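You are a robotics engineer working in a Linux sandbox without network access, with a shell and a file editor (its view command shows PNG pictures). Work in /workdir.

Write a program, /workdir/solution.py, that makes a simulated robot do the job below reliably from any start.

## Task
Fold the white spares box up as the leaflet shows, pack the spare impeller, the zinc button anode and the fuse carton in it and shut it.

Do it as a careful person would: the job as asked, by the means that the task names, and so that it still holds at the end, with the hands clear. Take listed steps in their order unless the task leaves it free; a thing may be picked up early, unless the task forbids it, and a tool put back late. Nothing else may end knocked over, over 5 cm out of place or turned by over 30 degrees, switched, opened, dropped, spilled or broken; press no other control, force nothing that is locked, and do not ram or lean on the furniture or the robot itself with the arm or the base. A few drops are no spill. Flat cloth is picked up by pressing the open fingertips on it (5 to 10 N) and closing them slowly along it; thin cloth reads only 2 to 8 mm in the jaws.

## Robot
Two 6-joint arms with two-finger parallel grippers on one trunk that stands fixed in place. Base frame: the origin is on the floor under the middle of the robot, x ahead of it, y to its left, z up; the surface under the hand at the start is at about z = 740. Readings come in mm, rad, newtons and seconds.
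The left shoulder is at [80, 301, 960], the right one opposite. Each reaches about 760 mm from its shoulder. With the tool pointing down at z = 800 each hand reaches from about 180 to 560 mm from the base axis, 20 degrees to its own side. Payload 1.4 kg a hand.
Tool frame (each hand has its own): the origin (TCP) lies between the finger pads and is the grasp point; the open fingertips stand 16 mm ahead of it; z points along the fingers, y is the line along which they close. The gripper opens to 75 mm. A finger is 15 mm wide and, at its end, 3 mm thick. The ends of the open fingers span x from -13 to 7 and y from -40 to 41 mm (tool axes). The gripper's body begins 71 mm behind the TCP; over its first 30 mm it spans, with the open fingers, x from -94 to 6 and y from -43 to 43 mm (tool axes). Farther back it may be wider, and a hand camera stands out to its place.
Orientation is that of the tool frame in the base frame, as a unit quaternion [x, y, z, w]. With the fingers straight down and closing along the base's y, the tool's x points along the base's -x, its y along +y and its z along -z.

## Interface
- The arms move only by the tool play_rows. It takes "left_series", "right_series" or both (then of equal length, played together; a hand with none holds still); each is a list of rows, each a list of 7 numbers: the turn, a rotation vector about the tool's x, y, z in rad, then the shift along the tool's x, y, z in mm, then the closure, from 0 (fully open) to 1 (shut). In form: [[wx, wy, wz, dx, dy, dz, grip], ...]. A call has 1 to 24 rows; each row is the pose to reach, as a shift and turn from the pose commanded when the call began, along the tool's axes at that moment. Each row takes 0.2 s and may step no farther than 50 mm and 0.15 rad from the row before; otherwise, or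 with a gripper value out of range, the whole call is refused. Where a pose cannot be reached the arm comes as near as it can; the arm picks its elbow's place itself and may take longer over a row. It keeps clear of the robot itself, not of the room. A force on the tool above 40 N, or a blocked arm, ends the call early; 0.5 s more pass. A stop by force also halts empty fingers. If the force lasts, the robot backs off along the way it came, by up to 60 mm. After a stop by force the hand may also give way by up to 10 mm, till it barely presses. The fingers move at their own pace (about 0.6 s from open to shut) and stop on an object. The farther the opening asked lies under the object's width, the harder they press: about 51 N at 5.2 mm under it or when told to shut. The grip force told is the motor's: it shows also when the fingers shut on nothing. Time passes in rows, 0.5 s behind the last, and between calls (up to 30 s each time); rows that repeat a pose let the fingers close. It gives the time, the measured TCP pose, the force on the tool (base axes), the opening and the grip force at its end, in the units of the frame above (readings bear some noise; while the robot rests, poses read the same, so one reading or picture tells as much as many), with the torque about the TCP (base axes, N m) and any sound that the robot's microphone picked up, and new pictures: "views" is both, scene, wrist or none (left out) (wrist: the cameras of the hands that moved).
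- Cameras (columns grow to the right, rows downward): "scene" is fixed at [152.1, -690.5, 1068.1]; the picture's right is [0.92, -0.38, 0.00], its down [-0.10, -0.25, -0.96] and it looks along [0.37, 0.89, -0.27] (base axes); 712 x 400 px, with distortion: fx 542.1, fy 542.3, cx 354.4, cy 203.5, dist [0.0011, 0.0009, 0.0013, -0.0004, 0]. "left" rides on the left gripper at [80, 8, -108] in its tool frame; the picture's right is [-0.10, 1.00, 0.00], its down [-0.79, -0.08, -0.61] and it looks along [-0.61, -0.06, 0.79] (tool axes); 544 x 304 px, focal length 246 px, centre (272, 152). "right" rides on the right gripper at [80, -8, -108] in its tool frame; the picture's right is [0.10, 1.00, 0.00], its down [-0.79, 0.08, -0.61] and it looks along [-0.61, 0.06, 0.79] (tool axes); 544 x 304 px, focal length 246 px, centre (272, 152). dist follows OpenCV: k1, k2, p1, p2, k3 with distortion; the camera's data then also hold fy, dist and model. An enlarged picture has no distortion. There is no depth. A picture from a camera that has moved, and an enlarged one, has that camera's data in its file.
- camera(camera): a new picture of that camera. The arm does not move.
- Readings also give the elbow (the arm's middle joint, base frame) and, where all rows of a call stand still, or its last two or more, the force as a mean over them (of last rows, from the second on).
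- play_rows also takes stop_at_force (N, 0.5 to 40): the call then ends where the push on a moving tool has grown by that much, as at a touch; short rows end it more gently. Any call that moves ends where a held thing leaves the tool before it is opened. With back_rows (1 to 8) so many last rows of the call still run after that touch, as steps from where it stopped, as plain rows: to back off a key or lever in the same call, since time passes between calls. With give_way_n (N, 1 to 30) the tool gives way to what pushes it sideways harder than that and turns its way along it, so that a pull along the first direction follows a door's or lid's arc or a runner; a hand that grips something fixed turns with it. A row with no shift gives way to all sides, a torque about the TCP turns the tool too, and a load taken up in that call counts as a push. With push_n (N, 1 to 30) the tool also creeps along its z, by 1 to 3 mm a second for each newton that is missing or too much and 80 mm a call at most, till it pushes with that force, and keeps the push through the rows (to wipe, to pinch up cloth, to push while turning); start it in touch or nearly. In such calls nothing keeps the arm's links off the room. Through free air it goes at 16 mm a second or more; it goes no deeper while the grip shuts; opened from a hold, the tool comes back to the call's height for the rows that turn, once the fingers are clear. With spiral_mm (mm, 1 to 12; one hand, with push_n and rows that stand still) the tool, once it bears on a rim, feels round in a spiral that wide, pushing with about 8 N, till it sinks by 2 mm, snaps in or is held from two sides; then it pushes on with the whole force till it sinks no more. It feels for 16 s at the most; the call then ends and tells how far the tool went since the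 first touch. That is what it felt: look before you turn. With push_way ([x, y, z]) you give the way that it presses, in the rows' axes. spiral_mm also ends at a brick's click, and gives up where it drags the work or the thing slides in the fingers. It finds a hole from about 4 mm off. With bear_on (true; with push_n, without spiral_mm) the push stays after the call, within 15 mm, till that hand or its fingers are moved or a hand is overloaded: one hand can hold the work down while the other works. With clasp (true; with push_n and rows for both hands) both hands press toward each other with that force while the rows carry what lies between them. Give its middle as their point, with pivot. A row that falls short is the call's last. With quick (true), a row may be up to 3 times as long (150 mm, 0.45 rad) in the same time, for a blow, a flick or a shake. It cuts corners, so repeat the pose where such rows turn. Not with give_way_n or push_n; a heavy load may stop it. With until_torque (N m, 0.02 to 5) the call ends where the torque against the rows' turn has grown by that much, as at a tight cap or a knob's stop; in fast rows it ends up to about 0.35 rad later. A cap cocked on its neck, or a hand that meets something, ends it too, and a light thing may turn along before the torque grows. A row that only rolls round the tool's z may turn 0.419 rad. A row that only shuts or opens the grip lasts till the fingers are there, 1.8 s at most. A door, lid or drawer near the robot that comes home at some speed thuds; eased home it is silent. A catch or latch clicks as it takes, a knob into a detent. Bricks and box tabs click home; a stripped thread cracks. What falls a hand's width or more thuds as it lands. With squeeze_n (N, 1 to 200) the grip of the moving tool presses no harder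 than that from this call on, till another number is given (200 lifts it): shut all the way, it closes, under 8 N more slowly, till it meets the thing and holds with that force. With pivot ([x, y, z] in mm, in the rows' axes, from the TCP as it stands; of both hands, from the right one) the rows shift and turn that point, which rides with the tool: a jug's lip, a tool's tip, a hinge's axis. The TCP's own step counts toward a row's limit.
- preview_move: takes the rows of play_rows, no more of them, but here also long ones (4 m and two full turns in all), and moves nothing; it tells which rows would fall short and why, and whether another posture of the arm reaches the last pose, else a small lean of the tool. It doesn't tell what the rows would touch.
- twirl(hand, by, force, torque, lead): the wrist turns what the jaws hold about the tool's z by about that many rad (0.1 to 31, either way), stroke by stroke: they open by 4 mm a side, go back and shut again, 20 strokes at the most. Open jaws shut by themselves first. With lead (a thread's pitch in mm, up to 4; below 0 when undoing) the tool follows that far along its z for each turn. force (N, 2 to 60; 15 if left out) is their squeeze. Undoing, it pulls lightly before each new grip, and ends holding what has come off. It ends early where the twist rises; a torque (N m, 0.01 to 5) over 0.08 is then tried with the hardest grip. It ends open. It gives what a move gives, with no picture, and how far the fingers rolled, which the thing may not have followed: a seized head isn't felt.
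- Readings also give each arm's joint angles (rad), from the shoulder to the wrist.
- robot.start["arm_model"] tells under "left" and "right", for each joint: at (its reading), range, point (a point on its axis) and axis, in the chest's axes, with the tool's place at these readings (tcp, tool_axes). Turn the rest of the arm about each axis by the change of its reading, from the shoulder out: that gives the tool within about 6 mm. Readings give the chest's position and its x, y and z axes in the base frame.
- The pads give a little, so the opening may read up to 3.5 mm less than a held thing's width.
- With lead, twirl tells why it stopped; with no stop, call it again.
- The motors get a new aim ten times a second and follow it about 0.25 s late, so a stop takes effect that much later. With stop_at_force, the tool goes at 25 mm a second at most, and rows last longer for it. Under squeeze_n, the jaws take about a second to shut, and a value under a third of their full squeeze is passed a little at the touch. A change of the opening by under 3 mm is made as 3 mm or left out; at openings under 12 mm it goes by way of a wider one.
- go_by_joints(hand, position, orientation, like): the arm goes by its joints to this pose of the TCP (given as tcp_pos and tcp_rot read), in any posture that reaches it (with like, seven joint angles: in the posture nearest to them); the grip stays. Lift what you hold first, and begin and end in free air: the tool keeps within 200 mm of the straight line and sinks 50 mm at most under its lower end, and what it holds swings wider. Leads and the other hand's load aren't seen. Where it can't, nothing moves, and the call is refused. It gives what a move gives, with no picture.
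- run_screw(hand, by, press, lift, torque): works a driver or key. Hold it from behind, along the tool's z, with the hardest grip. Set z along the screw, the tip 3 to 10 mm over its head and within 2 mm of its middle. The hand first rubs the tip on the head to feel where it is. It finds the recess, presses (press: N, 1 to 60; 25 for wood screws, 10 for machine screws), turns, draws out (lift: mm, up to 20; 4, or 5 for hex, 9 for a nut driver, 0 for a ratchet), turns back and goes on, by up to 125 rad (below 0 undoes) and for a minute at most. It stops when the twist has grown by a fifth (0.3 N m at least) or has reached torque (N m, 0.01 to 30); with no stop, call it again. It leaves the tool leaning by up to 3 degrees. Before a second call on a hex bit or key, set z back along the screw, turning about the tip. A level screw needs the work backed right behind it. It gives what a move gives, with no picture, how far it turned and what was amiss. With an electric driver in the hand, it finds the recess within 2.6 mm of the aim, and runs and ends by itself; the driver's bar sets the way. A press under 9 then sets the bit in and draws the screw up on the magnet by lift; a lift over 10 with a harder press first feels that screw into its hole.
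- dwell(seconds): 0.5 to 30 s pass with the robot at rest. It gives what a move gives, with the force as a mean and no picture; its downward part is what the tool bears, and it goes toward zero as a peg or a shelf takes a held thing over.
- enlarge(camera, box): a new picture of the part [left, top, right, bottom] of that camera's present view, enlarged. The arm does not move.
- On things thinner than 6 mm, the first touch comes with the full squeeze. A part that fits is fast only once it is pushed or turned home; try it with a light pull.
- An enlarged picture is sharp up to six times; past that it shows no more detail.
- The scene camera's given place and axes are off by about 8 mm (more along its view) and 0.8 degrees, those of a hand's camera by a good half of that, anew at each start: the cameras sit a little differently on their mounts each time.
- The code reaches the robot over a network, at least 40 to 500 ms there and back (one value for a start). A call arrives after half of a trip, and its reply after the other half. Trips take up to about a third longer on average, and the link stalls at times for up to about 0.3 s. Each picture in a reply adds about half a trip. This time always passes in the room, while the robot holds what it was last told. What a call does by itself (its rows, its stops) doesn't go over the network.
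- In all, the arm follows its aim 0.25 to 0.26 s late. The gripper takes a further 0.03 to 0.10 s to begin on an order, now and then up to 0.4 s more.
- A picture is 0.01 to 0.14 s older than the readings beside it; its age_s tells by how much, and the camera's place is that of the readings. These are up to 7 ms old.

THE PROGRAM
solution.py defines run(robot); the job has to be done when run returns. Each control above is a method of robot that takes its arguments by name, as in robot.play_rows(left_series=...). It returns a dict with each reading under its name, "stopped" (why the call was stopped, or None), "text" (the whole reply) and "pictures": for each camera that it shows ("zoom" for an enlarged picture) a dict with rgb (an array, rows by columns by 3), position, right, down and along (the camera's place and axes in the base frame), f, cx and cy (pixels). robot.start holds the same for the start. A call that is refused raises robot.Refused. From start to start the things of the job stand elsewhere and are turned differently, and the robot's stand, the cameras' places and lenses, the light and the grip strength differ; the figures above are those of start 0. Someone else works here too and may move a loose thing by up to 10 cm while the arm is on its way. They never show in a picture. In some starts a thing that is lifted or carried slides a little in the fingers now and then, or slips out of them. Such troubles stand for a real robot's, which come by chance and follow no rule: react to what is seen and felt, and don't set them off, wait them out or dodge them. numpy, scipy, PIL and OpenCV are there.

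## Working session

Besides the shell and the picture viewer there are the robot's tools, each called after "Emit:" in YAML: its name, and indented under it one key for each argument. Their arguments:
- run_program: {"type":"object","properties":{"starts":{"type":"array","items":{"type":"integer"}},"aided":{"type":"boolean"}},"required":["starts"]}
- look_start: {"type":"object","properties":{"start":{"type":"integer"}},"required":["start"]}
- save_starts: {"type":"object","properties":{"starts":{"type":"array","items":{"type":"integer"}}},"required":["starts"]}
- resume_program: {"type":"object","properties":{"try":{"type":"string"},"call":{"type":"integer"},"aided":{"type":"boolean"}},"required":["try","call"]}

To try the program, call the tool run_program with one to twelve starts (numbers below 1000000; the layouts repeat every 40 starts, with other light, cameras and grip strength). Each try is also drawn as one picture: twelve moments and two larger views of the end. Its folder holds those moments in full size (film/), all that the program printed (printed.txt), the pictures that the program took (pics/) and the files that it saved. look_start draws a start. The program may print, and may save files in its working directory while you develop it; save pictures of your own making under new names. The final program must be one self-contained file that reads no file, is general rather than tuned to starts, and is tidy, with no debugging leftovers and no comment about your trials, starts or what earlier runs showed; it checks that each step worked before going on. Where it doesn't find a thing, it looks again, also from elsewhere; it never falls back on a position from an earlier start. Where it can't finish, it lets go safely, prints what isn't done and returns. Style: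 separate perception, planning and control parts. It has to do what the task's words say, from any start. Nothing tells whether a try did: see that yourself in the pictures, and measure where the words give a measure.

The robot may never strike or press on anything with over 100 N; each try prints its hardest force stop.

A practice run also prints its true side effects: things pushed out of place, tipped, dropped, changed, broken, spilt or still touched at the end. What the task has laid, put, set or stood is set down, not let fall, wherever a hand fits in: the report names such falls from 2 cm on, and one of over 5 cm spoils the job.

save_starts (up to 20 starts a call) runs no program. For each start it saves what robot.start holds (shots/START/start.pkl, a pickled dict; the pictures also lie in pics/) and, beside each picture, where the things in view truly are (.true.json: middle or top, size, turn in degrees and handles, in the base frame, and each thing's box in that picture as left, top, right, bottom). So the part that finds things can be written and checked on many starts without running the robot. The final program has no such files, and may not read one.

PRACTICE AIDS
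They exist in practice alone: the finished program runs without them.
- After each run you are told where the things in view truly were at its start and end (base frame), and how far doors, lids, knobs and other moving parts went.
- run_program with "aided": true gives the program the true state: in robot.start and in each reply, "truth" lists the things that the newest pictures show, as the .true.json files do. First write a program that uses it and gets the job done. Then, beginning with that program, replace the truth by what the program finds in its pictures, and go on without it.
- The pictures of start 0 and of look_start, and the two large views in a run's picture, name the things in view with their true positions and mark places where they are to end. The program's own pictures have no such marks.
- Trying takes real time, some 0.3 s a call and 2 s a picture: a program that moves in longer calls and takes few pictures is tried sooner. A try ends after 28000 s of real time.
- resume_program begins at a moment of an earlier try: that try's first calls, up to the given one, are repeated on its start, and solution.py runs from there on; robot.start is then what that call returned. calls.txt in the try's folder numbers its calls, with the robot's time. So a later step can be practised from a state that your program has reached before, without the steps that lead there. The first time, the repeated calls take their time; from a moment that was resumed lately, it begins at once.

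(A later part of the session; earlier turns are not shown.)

```bash
cd /workdir && cat src/d_see.py src/d_seeb.py
```

```text
# =============================================================================
# Perception
# =============================================================================

SEEN_TIPS = np.array([[6.0, -39.2, 15.0], [6.0, 39.2, 15.0]])


class Picture:
    """A picture and the pose of its camera (x right, y down, z along the view)."""

    def __init__(self, data, camera):
        self.camera, self.rgb = camera, np.ascontiguousarray(data["rgb"][..., :3])
        rot = Rotation.from_matrix(np.column_stack([data["right"], data["down"], data["along"]]))
        self.pose = pose(rot.as_matrix(), data["position"])
        self.focal = np.array([data["f"], data.get("fy", data["f"])], float)
        self.centre = np.array([data["cx"], data["cy"]], float)
        self.dist = np.array(data.get("dist", np.zeros(5)), float)
        self.size = np.array(self.rgb.shape[1::-1])
        self.joints = self.classes = None
        # Masks: where the robot is, and where for any reason the table cannot show.
        self.hidden = self.blind = np.zeros(self.rgb.shape[:2], np.uint8)

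    def project(self, points, camera=None):
        """Pixels and depths of points."""
        camera = self.pose if camera is None else camera
        d = (np.asarray(points, float) - camera[:3, 3]) @ camera[:3, :3]
        u = d[..., :2] / np.maximum(d[..., 2:], 1.0)
        if self.dist.any():
            k1, k2, p1, p2 = self.dist[:4]
            x, y = u[..., 0], u[..., 1]
            r = np.minimum(x * x + y * y, 2.0)
            k = 1 + k1 * r + k2 * r * r
            u = np.stack([x * k + 2 * p1 * x * y + p2 * (r + 2 * x * x),
                          y * k + p1 * (r + 2 * y * y) + 2 * p2 * x * y], -1)
        return u * self.focal + self.centre, d[..., 2]

    def shows(self, points, border=3):
        u, depth = self.project(points)
        return (depth > 20) & (u > border).all(-1) & (u < self.size - 1 - border).all(-1)

    def outline(self, points):
        """The outline in the picture of the convex body with these points, as far as it is before the camera."""
        u, depth = self.project(points)
        u = np.clip(u[depth > 15], -3000, 3000)
        return cv2.convexHull(u.astype(np.int32)) if len(u) > 2 else None

    def covered(self, hulls, grow):
        """The pixels in and near these bodies."""
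        mask = np.zeros_like(self.hidden)
        for outline in map(self.outline, hulls):
            if outline is not None:
                cv2.fillConvexPoly(mask, outline, 1)
        return cv2.dilate(mask, np.ones((2 * grow + 1,) * 2, np.uint8))

    def clear(self, points):
        """Which of the points are in the picture and not behind the robot."""
        return self.shows(points) & (sample(self.hidden, self.project(points)[0]) == 0)

    def on_level(self, pixels, z):
        """The points at height z that these pixels show."""
        u = (np.asarray(pixels, float) - self.centre) / self.focal
        rays = np.concatenate([u, np.ones_like(u[..., :1])], -1) @ self.pose[:3, :3].T
        return self.pose[:3, 3] + rays * (z - self.pose[2, 3]) / rays[..., 2:]


def sample(image, pixels):
    pixels = np.asarray(pixels, np.float32)
    flat = pixels.reshape(-1, pixels.shape[-2], 2)
    out = cv2.remap(image, flat[..., 0], flat[..., 1], cv2.INTER_LINEAR, borderMode=cv2.BORDER_REPLICATE)
    return out.reshape(pixels.shape[:-1] + image.shape[2:])


def brownness(rgb):
    g = cv2.GaussianBlur(rgb, (0, 0), 1).astype(np.float32)
    return (g[..., 0] - g[..., 2]) / (g.sum(-1) + 30)


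def whiteness(rgb):
    g = rgb.astype(np.float32)
    return 1.5 * g[..., 2] - 0.5 * g[..., 0]


def image_normals(picture, points, tangents, outward, camera=None):
    u = picture.project(points, camera)[0]
    t = picture.project(points + tangents, camera)[0] - u
    n = np.column_stack([t[:, 1], -t[:, 0]]) / (np.linalg.norm(t, axis=1)[:, None] + 1e-9)
    return u, n * np.sign(((picture.project(points + outward, camera)[0] - u) * n).sum(1))[:, None]


def peak(profiles, steps):
    """Place and height of each profile's highest point."""
    k = profiles[:, 1:-1].argmax(1) + 1
    a, b, c = (profiles[np.arange(len(k)), k + i] for i in (-1, 0, 1))
    return steps[k] + (steps[1] - steps[0]) * np.clip(0.5 * (a - c) / np.minimum(a - 2 * b + c, -1e-3), -1, 1), b


def locate_camera(picture, place, reach=25):
    """Fit the camera's pose to the rim of the flat blank: (pose, information, points that fit) or None."""
    points, normals = carry(place, BLANK_RIM[0]), BLANK_RIM[1] @ place[:3, :3].T
    white, brown = whiteness(picture.rgb), brownness(picture.rgb)
    prior = np.diag(0.3 / np.array([25.0] * 3 + [0.1] * 3) ** 2)
    camera = picture.pose
    for radius in [r for r in (40, 25, 14, 8, 4, 3, 2) if r <= reach]:
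        u, n = image_normals(picture, points, np.cross(normals, Z), normals, camera)
        steps = np.arange(-radius - 2, radius + 2.01, 0.5)
        levels = sample(white, u[:, None] + steps[:, None] * n[:, None])
        offset, drop = peak(levels[:, :-4] - levels[:, 4:], steps[2:-2])
        edge = u + offset[:, None] * n
        good = ((drop > 25) & (sample(brown, edge + 5 * n) > 0.06) & (picture.project(points, camera)[1] > 30)
                & (edge > 3).all(1) & (edge < picture.size - 4).all(1))
        if good.sum() < 30:
            return None
        for _ in range(4):
            def misfit(x):
                return ((picture.project(points[good], camera @ nudge(x))[0] - edge[good]) * n[good]).sum(1)
            r = misfit(np.zeros(6))
            J = np.column_stack([(misfit(1e-4 * e) - r) / 1e-4 for e in np.eye(6)])
            weight = 1 / (1 + (r / max(0.4, radius / 6)) ** 2)
            D = inverse(picture.pose) @ camera
            H = J.T @ (J * weight[:, None]) + prior
            camera = camera @ nudge(-np.linalg.solve(H, J.T @ (weight * r) + prior @ np.r_[D[:3, 3], spin_of(D[:3, :3])]))
    fitting = int((np.abs(r) < 1).sum())
    return (camera, H, fitting) if fitting >= max(60, 0.8 * len(r)) else None


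def blank_guesses(picture, count=4):
    """Likely places of the flat blank, best first, from the picture's colours on the table."""
    cell, low = 6.0, np.array([-150.0, -900.0])
    grid = np.stack(np.meshgrid(np.arange(220), np.arange(300), indexing="ij"), -1) * cell + low
    points = np.concatenate([grid, np.full(grid.shape[:2] + (1,), TABLE + CARD)], -1)
    u = picture.project(points)[0]
    brown, level = sample(brownness(picture.rgb), u), sample(picture.rgb.min(-1), u)
    seen = picture.shows(points)
    bench = seen & (brown > 0.08)
    white = seen & (brown < 0.05) & (level > (1.25 * np.median(level[bench]) if bench.any() else 90))
    offsets = np.stack(np.meshgrid(*[np.arange(-58, 59)] * 2, indexing="ij"), -1) * cell
    body = on_blank(offsets).astype(np.float32)
    ring = on_blank(offsets, 22).astype(np.float32) - body
    on_body = white - 3.0 * bench.astype(np.float32)
    on_ring = 2.5 * bench - 2.5 * white.astype(np.float32)
    found = []
    for yaw in range(0, 360, 5):
        M = cv2.getRotationMatrix2D((58, 58), yaw, 1)
        score = sum(cv2.filter2D(image.astype(np.float32), -1, cv2.warpAffine(kernel, M, (117, 117)),
                                 borderType=cv2.BORDER_CONSTANT) for image, kernel in ((on_body, body), (on_ring, ring)))
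        i = np.unravel_index(score.argmax(), score.shape)
        found.append((float(score[i]), *grid[i], yaw))
    guesses = []
    for _, x, y, yaw in sorted(found, reverse=True):
        if all(abs(wrap(yaw - yaw_of(g))) > 12 for g in guesses):
            guesses.append(on_table(x, y, yaw))
    return guesses[:count]


def find_blank(picture, guesses=None):
    """The blank's place and the camera's corrected pose, or None."""
    best = None
    for guess in blank_guesses(picture) if guesses is None else guesses:
        fit = locate_camera(picture, guess, 14)
        if fit and (best is None or fit[2] > best[1][2]):
            best = guess, fit
    if best is None:
        return None
    guess, (camera, _, _) = best

    def moved(x):
        return shifted(about(guess[:3, 3], spin([0, 0, x[2]])), [x[0], x[1], 0])

    def misfit(x):
        D = inverse(picture.pose) @ moved(x) @ camera
        return np.r_[D[:3, 3] / 8.0, spin_of(D[:3, :3]) / 0.009]

    M = moved(least_squares(misfit, np.zeros(3)).x)
    return (M @ guess, M @ camera) if gap(M @ camera, picture.pose)[1] < 10 else None


def sight_blank(picture, place, reach):
    """The camera's pose in the blank's frame, and the information on it; or None."""
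    fit = locate_camera(picture, place, reach)
    if fit is None and reach > 20:
        found = find_blank(picture)
        if found and abs(wrap(yaw_of(found[0]) - yaw_of(place))) < 20:
            nearer = copy.copy(picture)
            place, nearer.pose = found
            fit = locate_camera(nearer, place, 8)
    return fit and (inverse(place) @ fit[0], fit[1])


def find_fingertips(pictures, mount):
    """The pixels of the two open fingertips, which stay dark while the background changes."""
    brightest = np.max([p.rgb.max(-1) for p in pictures], 0).astype(np.float32)
    tips = []
    for u in pictures[0].project(SEEN_TIPS, mount)[0]:
        corner = u.astype(int) - (26, 24)
        patch = cv2.resize(brightest[corner[1]:corner[1] + 52, corner[0]:corner[0] + 52], None, fx=4, fy=4,
                           interpolation=cv2.INTER_CUBIC)
        dark = patch < 0.5 * (np.percentile(patch, 3) + np.percentile(patch, 80))
        labels = cv2.connectedComponents(dark.astype(np.uint8))[1]
        if not labels[-1].any():
            return None
        rows, columns = np.nonzero(labels == np.bincount(labels[-1])[1:].argmax() + 1)
        if rows.min() == 0:
            return None
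        end = rows < rows.min() + 10
        tips.append(corner + (np.array([columns[end].mean(), rows[end].mean()]) + 0.5) / 4 - 0.5)
    return pictures[0], np.array(tips)



def log_colour(rgb):
    """For each pixel: red against green, green against blue, and brightness, all as logarithms."""
    g = np.log(cv2.GaussianBlur(rgb, (0, 0), 0.8).astype(np.float32) + 4)
    return np.dstack([g[..., 0] - g[..., 1], g[..., 1] - g[..., 2], g.mean(-1)])


class Palette:
    """How one camera renders the white card and the table, learnt from pictures of the flat blank."""

    def __init__(self, pictures, place):
        rim, outward = BLANK_RIM
        around = rim + 22 * outward - CARD * Z

        def colour(points):
            points = carry(place, points)
            return np.median(np.vstack([sample(log_colour(p.rgb), p.project(points)[0])[p.clear(points)] for p in pictures]), 0)

        self.white, self.table = colour(rim - 15 * outward), colour(around[~on_blank(around, 12)])

    def classes(self, rgb):
        """Which pixels look like the table, neutral, dark, mid grey and yellow, and how much like table or cut card."""
        colour = log_colour(rgb)
        red, yellow = np.moveaxis((colour - self.white)[..., :2], -1, 0)
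        warm = (red + yellow) / (self.table - self.white)[:2].sum()
        hue = cv2.GaussianBlur(yellow - red - warm * ((self.table - self.white) @ (-1, 1, 0)), (0, 0), 1.5)
        level = colour[..., 2] - self.table[2]
        neutral = (np.abs(warm) < 0.45) & (np.abs(hue) < 0.2)
        streak = cv2.morphologyEx(warm.clip(0) - 0.7 * level, cv2.MORPH_TOPHAT, np.ones((7, 7), np.uint8))
        brown = np.maximum((warm - 0.25) / 0.45, (streak - 0.1) / 0.4).clip(0, 1).astype(np.float32)
        table = (warm > 0.55) & (warm < 1.6) & (np.abs(hue) < 0.06) & (level > -1.0)
        return {"brown": brown, "table": table, "bare": np.abs(hue) < 0.035, "neutral": neutral, "dark": (level < -0.5) & ~table,
                "grey": neutral & (level > -0.5), "yellow": (yellow > 0.45) & (hue > 0.3)}


class Bench:
    """A plan of the table, from the votes of many pictures."""

    CELL, LOW, SHAPE = 5.0, np.array([-50.0, -900.0]), (220, 360)

    def __init__(self, blank):
        self.blank = blank
        self.grid = np.stack(np.meshgrid(*map(np.arange, self.SHAPE), indexing="ij"), -1) * self.CELL + self.LOW
        self.points = np.concatenate([self.grid, np.full(self.SHAPE + (1,), TABLE)], -1)
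        self.votes = {name: np.zeros(self.SHAPE, np.float32) for name in ("all", "table", "neutral")}

    def add(self, picture):
        rays = self.points - picture.pose[:3, 3]
        steep = -rays[..., 2] / np.linalg.norm(rays, axis=-1)
        weight = picture.clear(self.points) * (steep > 0.2) * steep
        card = on_blank(carry(inverse(self.blank), self.points), 8)
        pixels = picture.project(self.points)[0]
        self.votes["all"] += weight * ~card
        for name, image in (("table", picture.classes["table"] & picture.classes["bare"]), ("neutral", picture.classes["neutral"])):
            self.votes[name] += weight * ~card * sample(image.astype(np.float32), pixels)

    def share(self, name):
        return self.votes[name] / (self.votes["all"] + 0.2)

    def leaflet(self):
        """The middle of the leaflet's foot, with x pointing to its back."""
        half = LEAFLET_SIZE[0] / 2
        x, y = np.meshgrid(*[np.arange(-50, 51) * self.CELL] * 2, indexing="ij")
        body = ((x > 0) & (x < 90) & (np.abs(y) < half)).astype(np.float32)
        around = ((x > -35) & (x < 25) & (np.abs(y) < half + 35)) * (1 - body)
        table, neutral = self.share("table"), self.share("neutral")
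        found = []
        for yaw in range(-80, 81, 2):
            M = cv2.getRotationMatrix2D((50, 50), yaw, 1)
            score = sum(cv2.filter2D(image, -1, cv2.warpAffine(kernel.astype(np.float32), M, (101, 101)), borderType=cv2.BORDER_CONSTANT)
                        for image, kernel in ((neutral - 3 * table, body), (2 * table - neutral, around)))
            score[np.hypot(*np.moveaxis(self.grid, -1, 0)) < 380] = -np.inf
            i = np.unravel_index(score.argmax(), score.shape)
            found.append((float(score[i]) / body.sum(), *self.grid[i], yaw))
        score, x, y, yaw = max(found)
        return on_table(x, y, yaw) if score > 0.5 else None

    def outline(self):
        """The rectangle that the table fills."""
        seen = self.votes["all"] / (self.votes["all"] + 0.2)
        evidence = self.share("table") + self.share("neutral") - 0.6 * seen
        away = np.linalg.norm(self.grid - self.blank[:2, 3], axis=-1)

        def limit(along, within, start):
            bins = np.clip((along[within] - start) / self.CELL + 1, 0, 200).astype(int)
            sums = np.cumsum(np.bincount(bins, evidence[within], 201))
            return sums.max(), start + self.CELL * sums.argmax()

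        found = []
        for yaw in range(-60, 61, 2):
            x, y = np.moveaxis(self.grid @ turn(Z, yaw)[:2, :2], -1, 0)
            x0, y0 = self.blank[:2, 3] @ turn(Z, yaw)[:2, :2]
            score, near = limit(-x, away < 480, 60 - x0)
            within = (x > 20 - near) & (x < 400 - near)
            found.append((score - 3 * abs(yaw), yaw, -near, -limit(-y, within, 250 - y0)[1], limit(y, within, 250 + y0)[1]))
        return Table(*max(found)[1:])


def closed(mask, size):
    """The mask with its gaps up to this size filled."""
    return cv2.morphologyEx(mask.astype(np.float32), cv2.MORPH_CLOSE, cv2.getStructuringElement(cv2.MORPH_ELLIPSE, (int(size) | 1,) * 2))


def spot_spares(picture, masked):
    """Where the spares seem to lie in a picture: {name: (score, place)}; masked pixels tell nothing."""
    cell, low = 4.0, np.array([60.0, -850.0])
    grid = np.stack(np.meshgrid(np.arange(200), np.arange(425), indexing="ij"), -1) * cell + low
    points = np.concatenate([grid, np.full(grid.shape[:2] + (1,), TABLE + 12)], -1)
    rays = points - picture.pose[:3, 3]
    pixels = picture.project(points)[0]
    seen = picture.shows(points) & (sample(masked, pixels) == 0) & (-rays[..., 2] > 0.3 * np.linalg.norm(rays, axis=-1))
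    radius = np.hypot(*np.meshgrid(*[np.arange(-18, 19) * cell] * 2))

    def mean(image, inner, outer):
        kernel = ((radius >= inner) & (radius <= outer)).astype(np.float32)
        return cv2.filter2D((image * seen).astype(np.float32), -1, kernel / kernel.sum(), borderType=cv2.BORDER_CONSTANT)

    plan = {name: sample(image.astype(np.float32), pixels) for name, image in picture.classes.items()}
    other, found, plan["dark"] = 1 - plan["table"], {}, closed(plan["dark"] * seen, 5)
    far = np.min([np.linalg.norm(grid - arm_base(hand)[:2], axis=-1) for hand in HANDS], 0) > 700
    for name, (_, colour, *_) in SPARES.items():
        if name == "carton":
            score = np.minimum(2.5 * mean(plan[colour], 0, 30), mean(other, 0, 22)) - 2.5 * mean(other, 56, 70)
        else:
            score = mean(plan[colour], 0, 19) - 2.5 * mean(other, 42, 56)
        score -= 1.5 * np.maximum(0, 0.6 - mean(plan["table"], 44, 66)) + far
        i = np.unravel_index(score.argmax(), score.shape)
        if score[i] > 0.45:
            found[name] = float(score[i]), on_table(*grid[i], 0)
    return found


def fit_spare(picture, masked, name, place):
    """Fit a spare's hull to its blot on the table: (the part of the hull that the blot fills, place)."""
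    hull, zoom = SPARES[name].hull, 2
    corners = picture.project(carry(place, drum(52 if name == "carton" else 36, 52 if name == "carton" else 36, 22)))[0]
    low, high = np.clip([corners.min(0), corners.max(0) + 1], 0, picture.size).astype(int)
    window = np.s_[low[1]:high[1], low[0]:high[0]]
    blot = ~picture.classes["table"][window] & (masked[window] == 0) & (picture.covered([carry(place, 1.4 * drum(38, 38, 16))], 0)[window] > 0)
    blot = cv2.resize(blot.astype(np.float32), None, fx=zoom, fy=zoom)
    if name == "impeller":
        blot = closed(blot, 0.5 * (high - low).mean())
    blot = cv2.GaussianBlur(blot, (0, 0), 0.08 * (high - low).mean())

    def filled(x):
        pixels = (picture.project(carry(on_table(*x), hull))[0] - low + 0.5) * zoom - 0.5
        outline = cv2.convexHull(np.round(8 * pixels).astype(np.int32))
        shape = cv2.fillConvexPoly(np.zeros(blot.shape, np.uint8), outline, 255, cv2.LINE_AA, 3) / 255.0
        return float((blot * shape).sum() / max(shape.sum(), cv2.contourArea(outline) / 64))

    x = max((np.array([*place[:2, 3], yaw]) for yaw in (range(0, 180, 12) if name == "carton" else [0])), key=filled)
    moves = np.vstack([np.zeros(3)] + [s * e for e in np.diag([1, 1, 1.5])[:3 if name == "carton" else 2] for s in (1, -1)])
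    for step in (4, 4, 2, 2, 2, 1, 1, 1, 1, 0.5, 0.5, 0.5):
        x = max(x + step * moves, key=filled)
    return filled(x), on_table(*x)
```

```bash
cd /workdir && cat src/e_plan.py src/f_control.py
```

```text
# =============================================================================
# Planning
# =============================================================================

BEAM = (np.array([-100.0, -440.0, 795.0]), np.array([165.0, 440.0, 860.0]))

PARK = {hand: np.array([SIDE[hand] * 0.9, 0.0, 1.6, 1.4, 0.0, 0.0]) for hand in HANDS}


def make_finger():
    points = []
    for z in (16, 12, 8, 3, -3, -10, -17, -24, -32, -40, -48, -58):
        far = np.interp(-z, [-16, 0, 21, 32, 41, 47], [-6, -19, -40, -56, -75, -95])
        thick = np.interp(-z, [-16, 10, 50], [3, 6, 22.5])
        points += [(x, y, z) for x in np.linspace(far, 6.5, int((6.5 - far) / 9) + 2) for y in (0, thick)]
    return np.array(points)


FINGER = make_finger()
PALM_PARTS = [box_surface((-95, -44, -100), (7, 44, -60), 14), box_surface((-76, -32, -190), (-12, 32, -100), 22),
              box_surface((66, -21, -129), (94, 21, -101), 14), box_surface((-12, -8, -135), (66, 8, -115), 16)]
PALM = np.vstack(PALM_PARTS)


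def hand_points(width):
    """Points on the fingers and on the rest of the hand, in the tool's axes."""
    finger = FINGER + (0, width / 2, 0)
    return np.vstack([finger, finger * (1, -1, 1)]), PALM


# Balls that fill the arm: (link, distance along it, distance off it on the outside of the bend, radius).
ARM_BALLS = np.array([(0, 87, 0, 50), (0, 140, 0, 45), (0, 200, 0, 45), (0, 263, 0, 60), (1, 60, 20, 40), (1, 105, 26, 36), (1, 150, 26, 36),
                      (1, 200, 16, 42), (1, 254, 0, 51), (2, 35, -6, 41), (2, 75, 7, 38), (2, 72, 40, 36), (2, 72, 66, 37)])


def arm_balls(hand, T):
    """Centres and radii of the balls that fill the arm behind the hand."""
    q = solve_arm(hand, T)[0]
    joints, link = arm_chain(hand, q)[0], ARM_BALLS[:, 0]
    along = np.diff(joints, axis=0) / np.array([[UPPER_ARM], [FOREARM], [WRIST]])
    off = np.cross(along, (-np.sin(q[0]), np.cos(q[0]), 0))
    return joints[link] + ARM_BALLS[:, 1:2] * along[link] + ARM_BALLS[:, 2:3] * off[link], ARM_BALLS[:, 3]


def robot_hulls(hands, camera):
    """Point sets whose hulls cover what a camera can see of the robot."""
    ball = box_surface((-1, -1, -1), (1, 1, 1), 1)
    ball /= np.linalg.norm(ball, axis=1)[:, None]
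    hulls = [box_surface(*BEAM, 40)]
    for hand, (T, width) in hands.items():
        finger = FINGER + (0, width / 2, 0)
        parts = [part * (1, side, 1) for side in (1, -1) for part in (finger[finger[:, 2] >= -10], finger[finger[:, 2] <= -10])]
        parts.append(box_surface((-95, -width / 2 - 27, -80), (4, width / 2 + 27, -52), 14))
        hulls += [carry(T, part) for part in parts + PALM_PARTS[:1 if hand == camera else 4]]
        if hand != camera:
            balls = [arm_base(hand) - 100 * Z + 60 * ball] + [centre + (radius + 8) * ball for centre, radius in zip(*arm_balls(hand, T))]
            hulls += [np.vstack(pair) for pair in zip(balls, balls[1:])]
    return hulls


def hands_apart(poses, widths):
    """The least distance between the two arms."""
    clouds = []
    for hand in HANDS:
        points = carry(poses[hand], np.vstack(hand_points(widths[hand]))[::3])
        centres, radii = arm_balls(hand, poses[hand])
        clouds.append((np.vstack([points, centres]), np.r_[np.zeros(len(points)), radii]))
    (a, ra), (b, rb) = clouds
    return float((cdist(a, b) - ra[:, None] - rb).min())


MARGIN = {"beam": 24.0, "table": 10.0, "leaflet": 18.0, "spares": 10.0, "arm": 22.0}


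def spare_distance(name, place, points):
    points, hull = carry(inverse(place), points), SPARES[name].hull
    if name == "carton":
        return box_distance(points, hull.min(0), hull.max(0))
    return np.maximum(np.linalg.norm(points[:, :2], axis=1) - SPARES[name].radius, points[:, 2] - hull[:, 2].max())


def placed(rot, tool_point, at):
    return pose(rot, at - rot @ np.asarray(tool_point, float))


def backed(T, by):
    return shifted(T, -by * T[:3, 2])


def ends(sign):
    return "+" if sign > 0 else "-"


class Layout:
    """Where the box and the things around it are, and the poses that follow from that."""

    def __init__(self, place):
        self.angles, self.leaflet, self.table = dict.fromkeys(CREASES, 0.0), None, None
        self.spares, self.load = {}, dict.fromkeys(HANDS, np.zeros((0, 3)))
        self.set_place(place)

    def set_place(self, place):
        """u points away from the robot across the box, v from the lid to the front wall."""
        self.place, self.far = place, int(np.sign(place[0, 0]))
        self.u, self.v = self.far * place[:3, 0], -place[:3, 1]
        self.front_hand, self.lid_hand = HANDS if self.v[1] > 0 else HANDS[::-1]

    def spot(self, u, v, z):
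        return self.place[:3, 3] + u * self.u + v * self.v + z * Z

    def tilt(self, camera, lean_u=0.0, lean_v=0.0):
        """A tool pointing down with its camera to that side, its top then leant along u and v."""
        return turn(np.cross(Z, self.v), lean_v) @ turn(np.cross(Z, self.u), lean_u) @ axes(-Z, camera)

    def panel(self, name, **changes):
        return panel_poses(self.place, {**self.angles, **changes})[name]

    def clearances(self, hand, T, width, panels, other=None):
        """How far an arm keeps from each obstacle, beyond the margin that it needs."""
        points = carry(T, np.vstack([*hand_points(width), self.load[hand]]))
        centres, radii = arm_balls(hand, T)
        points, radii = np.vstack([points, centres]), np.r_[np.zeros(len(points)), radii]
        found = {"beam": box_distance(points, *BEAM), "table": points[:, 2] - TABLE}
        if self.leaflet is not None:
            found["leaflet"] = leaflet_distance(self.leaflet, points)
        if self.spares:
            found["spares"] = np.min([spare_distance(name, place, points) for name, place in self.spares.items()], 0)
        found.update({name: panel_distance(name, P, points) for name, P in panels.items()})
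        out = {name: float((d - radii).min()) - MARGIN.get(name, 10.0) for name, d in found.items()}
        if other is not None:
            out["arm"] = hands_apart({hand: T, opposite(hand): other[0]}, {hand: width, opposite(hand): other[1]}) - MARGIN["arm"]
        return out

    def route(self, model, start, goal, width, other):
        """Joint angles to pass through from start to goal, as clear of everything as the two ends allow."""
        panels = panel_poses(self.place, self.angles)
        tools = [model.tool(q) for q in (start, goal)]
        at_ends = [self.clearances(model.hand, T, width, panels, other) for T in tools]
        known = {}

        def leg(a, b):
            key = a.tobytes() + b.tobytes()
            if key not in known:
                worst = 0.0
                for q in np.linspace(a, b, 3 + int(np.abs(b - a).max() / 0.07))[1:]:
                    T = model.tool(q)
                    away = [0.15 * gap(T, end)[0] for end in tools]
                    for name, c in self.clearances(model.hand, T, width, panels, other).items():
                        worst = min(worst, c - min(0.0, *(e[name] + d - 2 for e, d in zip(at_ends, away))))
                known[key] = worst
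            return known[key]

        def stops(T):
            poses = [backed(T, 50), shifted(T, 60 * Z), shifted(backed(T, 40), 60 * Z), shifted(T, 120 * Z)]
            return [[]] + [[q] for q, room in map(model.joints_for, poses) if room > 0]

        def cost(way):
            return sum(np.abs(b - a).max() + 0.2 for a, b in zip(way, way[1:]))

        chance = np.random.default_rng(0)
        middles = [np.clip((start + goal) / 2 + chance.normal([0, -0.25, -0.1, 0, 0, 0], 0.3), JOINT_LOW + 0.05, JOINT_HIGH - 0.05)
                   for _ in range(12)]
        ways = [[start, *a, *m, *b, goal] for a in stops(tools[0]) for b in stops(tools[1])
                for m in [[]] + [[q] for q in middles + [PARK[model.hand]]]]
        best, best_score = None, -np.inf
        for way in sorted(ways, key=cost):
            score = 0.0
            for a, b in zip(way, way[1:]):
                score = min(score, leg(a, b)) if score > best_score else score
            if score > best_score:
                best, best_score = way, score
            if best_score >= 0:
                break
        self.tight = best_score
        return best[1:]

    def blank_views(self, model, seed):
        """Joint angles, varied in every joint, from which the hand's camera looks at the flat blank."""
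        chance, other = np.random.default_rng(seed), opposite(model.hand)
        parked = forward(other, PARK[other]), OPENING
        for _ in range(6000):
            at = carry(self.place, chance.uniform((-90, -170, 70), (70, 270, 160)))
            azimuth = azimuth_of(at - arm_base(model.hand))
            pitch, lean, roll = chance.uniform((-50, -35, -100), (20, 35, 100))
            T = pose(turn(Z, azimuth) @ turn(Y, pitch) @ turn(X, lean) @ turn(Z, roll) @ DOWN, at)
            camera = T @ model.mount
            if camera[2, 2] > -0.6 or camera[2, 3] < TABLE + 150:
                continue
            x, y, _ = carry(inverse(self.place), camera[:3, 3] + camera[:3, 2] * (TABLE - camera[2, 3]) / camera[2, 2])
            q, room = model.joints_for(T)
            if abs(x) < 90 and -110 < y < 240 and room > 0.12:
                if min(self.clearances(model.hand, T, OPENING, {}, parked).values()) > 35:
                    yield q

    def viewpoints(self, model, target, distance, other):
        """Joint angles from which the hand's camera looks down on the target, the steepest and plainest first."""
        home, panels = azimuth_of(arm_base(model.hand) - target), panel_poses(self.place, self.angles)
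        options = itertools.product((-25, -10, 5, 20), (0, 30, -30, 60, -60, 90, -90), (0, 18, -18))
        for pitch, azimuth, lean in sorted(options, key=lambda o: o[0] + 0.4 * abs(o[1]) + abs(o[2])):
            rot = turn(Z, home + azimuth) @ turn(Y, pitch) @ turn(X, lean) @ axes(-Z, X)
            T = placed(rot, carry(model.mount, distance * unit((0, -0.15, 1))), target)
            q, room = model.joints_for(T)
            if room > 0.05 and min(self.clearances(model.hand, T, OPENING, panels, other).values()) > 8:
                yield q

    def blind(self, picture):
        """The pixels where the table cannot show, the box and the spares aside."""
        return picture.hidden | picture.covered([leaflet_hull(self.leaflet)], 3) | (1 - picture.covered([self.table.hull], 0))

    def box_view(self, model, hands, subject, taken):
        """Joint angles, unlike those taken already, from which the camera sees most of the box's rim."""
        corners = np.vstack(box_hulls(self.place, self.angles))
        target, size = (corners.min(0) + corners.max(0)) / 2, np.ptp(corners, axis=0).max()
        weights = np.array([4.0 if name in subject else 1.0 for name in PANELS])
        other, width = hands[opposite(model.hand)], hands[model.hand][1]

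        def worth(q):
            picture = copy.copy(model.lens)
            picture.pose = model.tool(q) @ model.camera_mount()
            picture.hidden = picture.covered(robot_hulls({**hands, model.hand: (model.tool(q), width)}, model.hand), 4)
            picture.blind = self.blind(picture)
            counts = np.bincount(box_rim(picture, self.place, self.angles).panels, minlength=len(PANELS))
            return weights @ np.sqrt(counts) * min([1.0] + [np.abs(q - seen).max() for seen in taken])

        views = [q for farther in (0, 70) for q in self.viewpoints(model, target, 190 + 0.22 * size + farther, other)]
        return max(views[::1 + len(views) // 40], key=worth, default=None)


# =============================================================================
# Control
# =============================================================================

DRAG = np.radians([0.2, 0.45, 0.35, 0.3, 0.3, 0.3])  # how far friction leaves each joint behind


class Arms:
    """Moves the hands to true poses, and keeps track of what the motors were told."""

    def __init__(self, robot):
        self.robot, self.reply = robot, robot.start
        self.model = {h: ArmModel(h, robot.start) for h in HANDS}
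        self.told = {h: self.joints(h) for h in HANDS}
        self.wanted = {h: self.joints(h) for h in HANDS}
        self.push = {h: NO_PUSH for h in HANDS}
        self.grip = {h: closure(self.width(h)) for h in HANDS}
        self.trim = {h: np.zeros(6) for h in HANDS}
        self.lead = {h: np.zeros(6) for h in HANDS}
        self.scene_pose = None
        self.clicks = 0

    def joints(self, hand):
        return joints_read(hand, self.reply)

    def width(self, hand):
        return self.reply[hand + "_grip_width"]

    def at(self, hand):
        """The true pose of the tool."""
        return self.model[hand].tool(self.joints(hand))

    def goal(self, hand):
        """The true pose that the tool is to have."""
        return self.model[hand].tool(self.wanted[hand])

    def hands(self):
        return {hand: (self.at(hand), self.width(hand)) for hand in HANDS}

    def felt(self, hand):
        """The force that the fingertip exerts, from how far the soft joints have given way."""
        give = self.told[hand] - self.trim[hand] - self.joints(hand)
        spring = tip_jacobian(hand, self.joints(hand)).T / STIFFNESS[:, None]
        return np.linalg.lstsq(spring / DRAG[:, None], give / DRAG, rcond=None)[0]

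    def orders(self, hand, rows):
        """Rows of [joints, push, closure, motor angles, lead], allowing for the joints' give and friction."""
        lead, before = self.lead[hand], self.wanted[hand]
        out = [(before, self.push[hand], self.grip[hand], self.told[hand], lead)]
        for q, push, grip in rows:
            lead, before = np.clip(lead + 4 * (q - before), -DRAG, DRAG), q
            give = tip_jacobian(hand, q).T @ push / STIFFNESS if push.any() else 0.0
            out.append((q, push, grip, np.clip(q + self.trim[hand] + lead + give, JOINT_LOW + 0.004, JOINT_HIGH - 0.004), lead))
        return out

    def in_steps(self, series):
        """The orders for the hands, with rows put in wherever a step would be too long."""
        length = max(map(len, series.values()))
        orders = {h: self.orders(h, rows + rows[-1:] * (length - len(rows))) for h, rows in series.items()}
        out = {h: [] for h in orders}
        for i in range(length):
            for count in range(1, 200):
                parts = {h: [[a + (b - a) * k / count for a, b in zip(*rows[i:i + 2])] for k in range(count + 1)]
                         for h, rows in orders.items()}
                poses = [[forward(h, row[3]) for row in part] for h, part in parts.items()]
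                if all(d < 40 and a < 7 for way in poses for d, a in map(gap, way, way[1:])):
                    break
            for hand, part in parts.items():
                out[hand] += [(*row[:2], orders[hand][i + 1][2], *row[3:]) for row in part[1:]]
        return out

    def send(self, orders, options):
        arguments = {}
        for hand, rows in orders.items():
            back = inverse(forward(hand, self.told[hand]))
            steps = [(back @ forward(hand, row[3]), row[2]) for row in rows]
            arguments[hand + "_series"] = [[*map(float, spin_of(D[:3, :3])), *map(float, D[:3, 3]), float(grip)] for D, grip in steps]
        self.reply = self.robot.play_rows(**arguments, **options)
        self.clicks += sum(line.count("click") for line in self.reply["text"].split("\n") if line.startswith("heard"))
        for hand, rows in orders.items():
            self.wanted[hand], self.push[hand], self.grip[hand], self.told[hand], self.lead[hand] = rows[-1]

    def take_up(self, hand):
        """Go on from where the hand has truly got to."""
        self.told[hand] = self.wanted[hand] = self.joints(hand)
        self.push[hand], self.lead[hand] = NO_PUSH, np.zeros(6)

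    def play(self, series, **options):
        """Play {hand: [(joints, push, closure)]}."""
        orders = self.in_steps(series)
        length = len(next(iter(orders.values())))
        size = -(-length // -(-length // 24))
        self.send({h: rows[:size] for h, rows in orders.items()}, options)
        stopped, done = self.reply["stopped"], size
        left = {h: [row[:3] for row in rows] for h, rows in orders.items()}
        if stopped:
            row = re.search(r"row (\d+)", stopped)
            done = int(row.group(1)) if row else size
            for hand in HANDS:
                left.setdefault(hand, [(self.wanted[hand], self.push[hand], self.grip[hand])] * length)
                self.take_up(hand)
            if "left the tool" not in stopped:
                raise Hitch(stopped)
            if done >= length:
                left, done = {h: rows[-1:] for h, rows in left.items()}, 0
        for hand in orders:
            if re.search(rf"{hand} hand out of reach[^(]*\b{size}\b", self.reply["text"]) and not stopped:
                self.told[hand] = self.joints(hand) + self.told[hand] - self.wanted[hand]
                self.wanted[hand] = self.joints(hand)
        if done < length:
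            self.play({h: rows[done:] for h, rows in left.items()}, **options)

    def line(self, hand, aims, step):
        """Rows along straight lines through the aims (plain poses mean no push)."""
        here, push, grip, rows = self.goal(hand), self.push[hand], self.grip[hand], []
        for aim in map(as_aim, aims):
            grip = grip if aim.grip is None else aim.grip
            distance, angle = gap(here, aim.T)
            change = np.linalg.norm(aim.push - push)
            count = int(max(1, np.ceil(distance / step + change / 3), np.ceil(angle / min(6.0, 2 + step / 2) + change / 3)))
            for s in np.arange(1, count + 1) / count:
                rows.append((self.model[hand].joints_for(blend(here, aim.T, s))[0], push + s * (aim.push - push), grip))
            here, push = aim.T, aim.push
        return rows

    def move(self, ways, step=30.0, **options):
        self.play({h: self.line(h, w, step) for h, w in ways.items()}, **options)

    def swing(self, hand, route, grip, still=3):
        """Go through a list of joint angles, straight in the joints, and come to rest."""
        self.play({hand: [(q, NO_PUSH, grip) for q in route + route[-1:] * still]})

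    def wait(self, seconds):
        self.reply = self.robot.dwell(seconds=seconds)

    def settle(self, *hands, within=1.0, tries=3):
        """Trim the orders until the tools in free air truly are where they should be."""
        for _ in range(tries):
            off = [h for h in hands if gap(self.at(h), self.goal(h))[0] > within]
            if not off:
                return
            for hand in off:
                self.trim[hand] = np.clip(self.trim[hand] + 0.9 * (self.wanted[hand] - self.joints(hand)), -0.03, 0.03)
            self.play({h: [(self.wanted[h], self.push[h], self.grip[h])] * 2 for h in off})

    def picture(self, camera):
        """A new picture, with the robot itself masked."""
        picture = Picture(self.robot.camera(camera=camera)["pictures"][camera], camera)
        if camera != "scene":
            picture.joints = solve_arm(camera, picture.pose @ inverse(self.model[camera].mount))[0]
        self.situate(picture)
        picture.hidden = picture.covered(robot_hulls(self.hands(), camera), 4)
        return picture

    def situate(self, picture):
        """Give a picture the true pose of its camera, as well as that is known now."""
        if picture.camera == "scene":
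            picture.pose = picture.pose if self.scene_pose is None else self.scene_pose
        else:
            model = self.model[picture.camera]
            picture.pose = model.tool(picture.joints) @ model.camera_mount()
```

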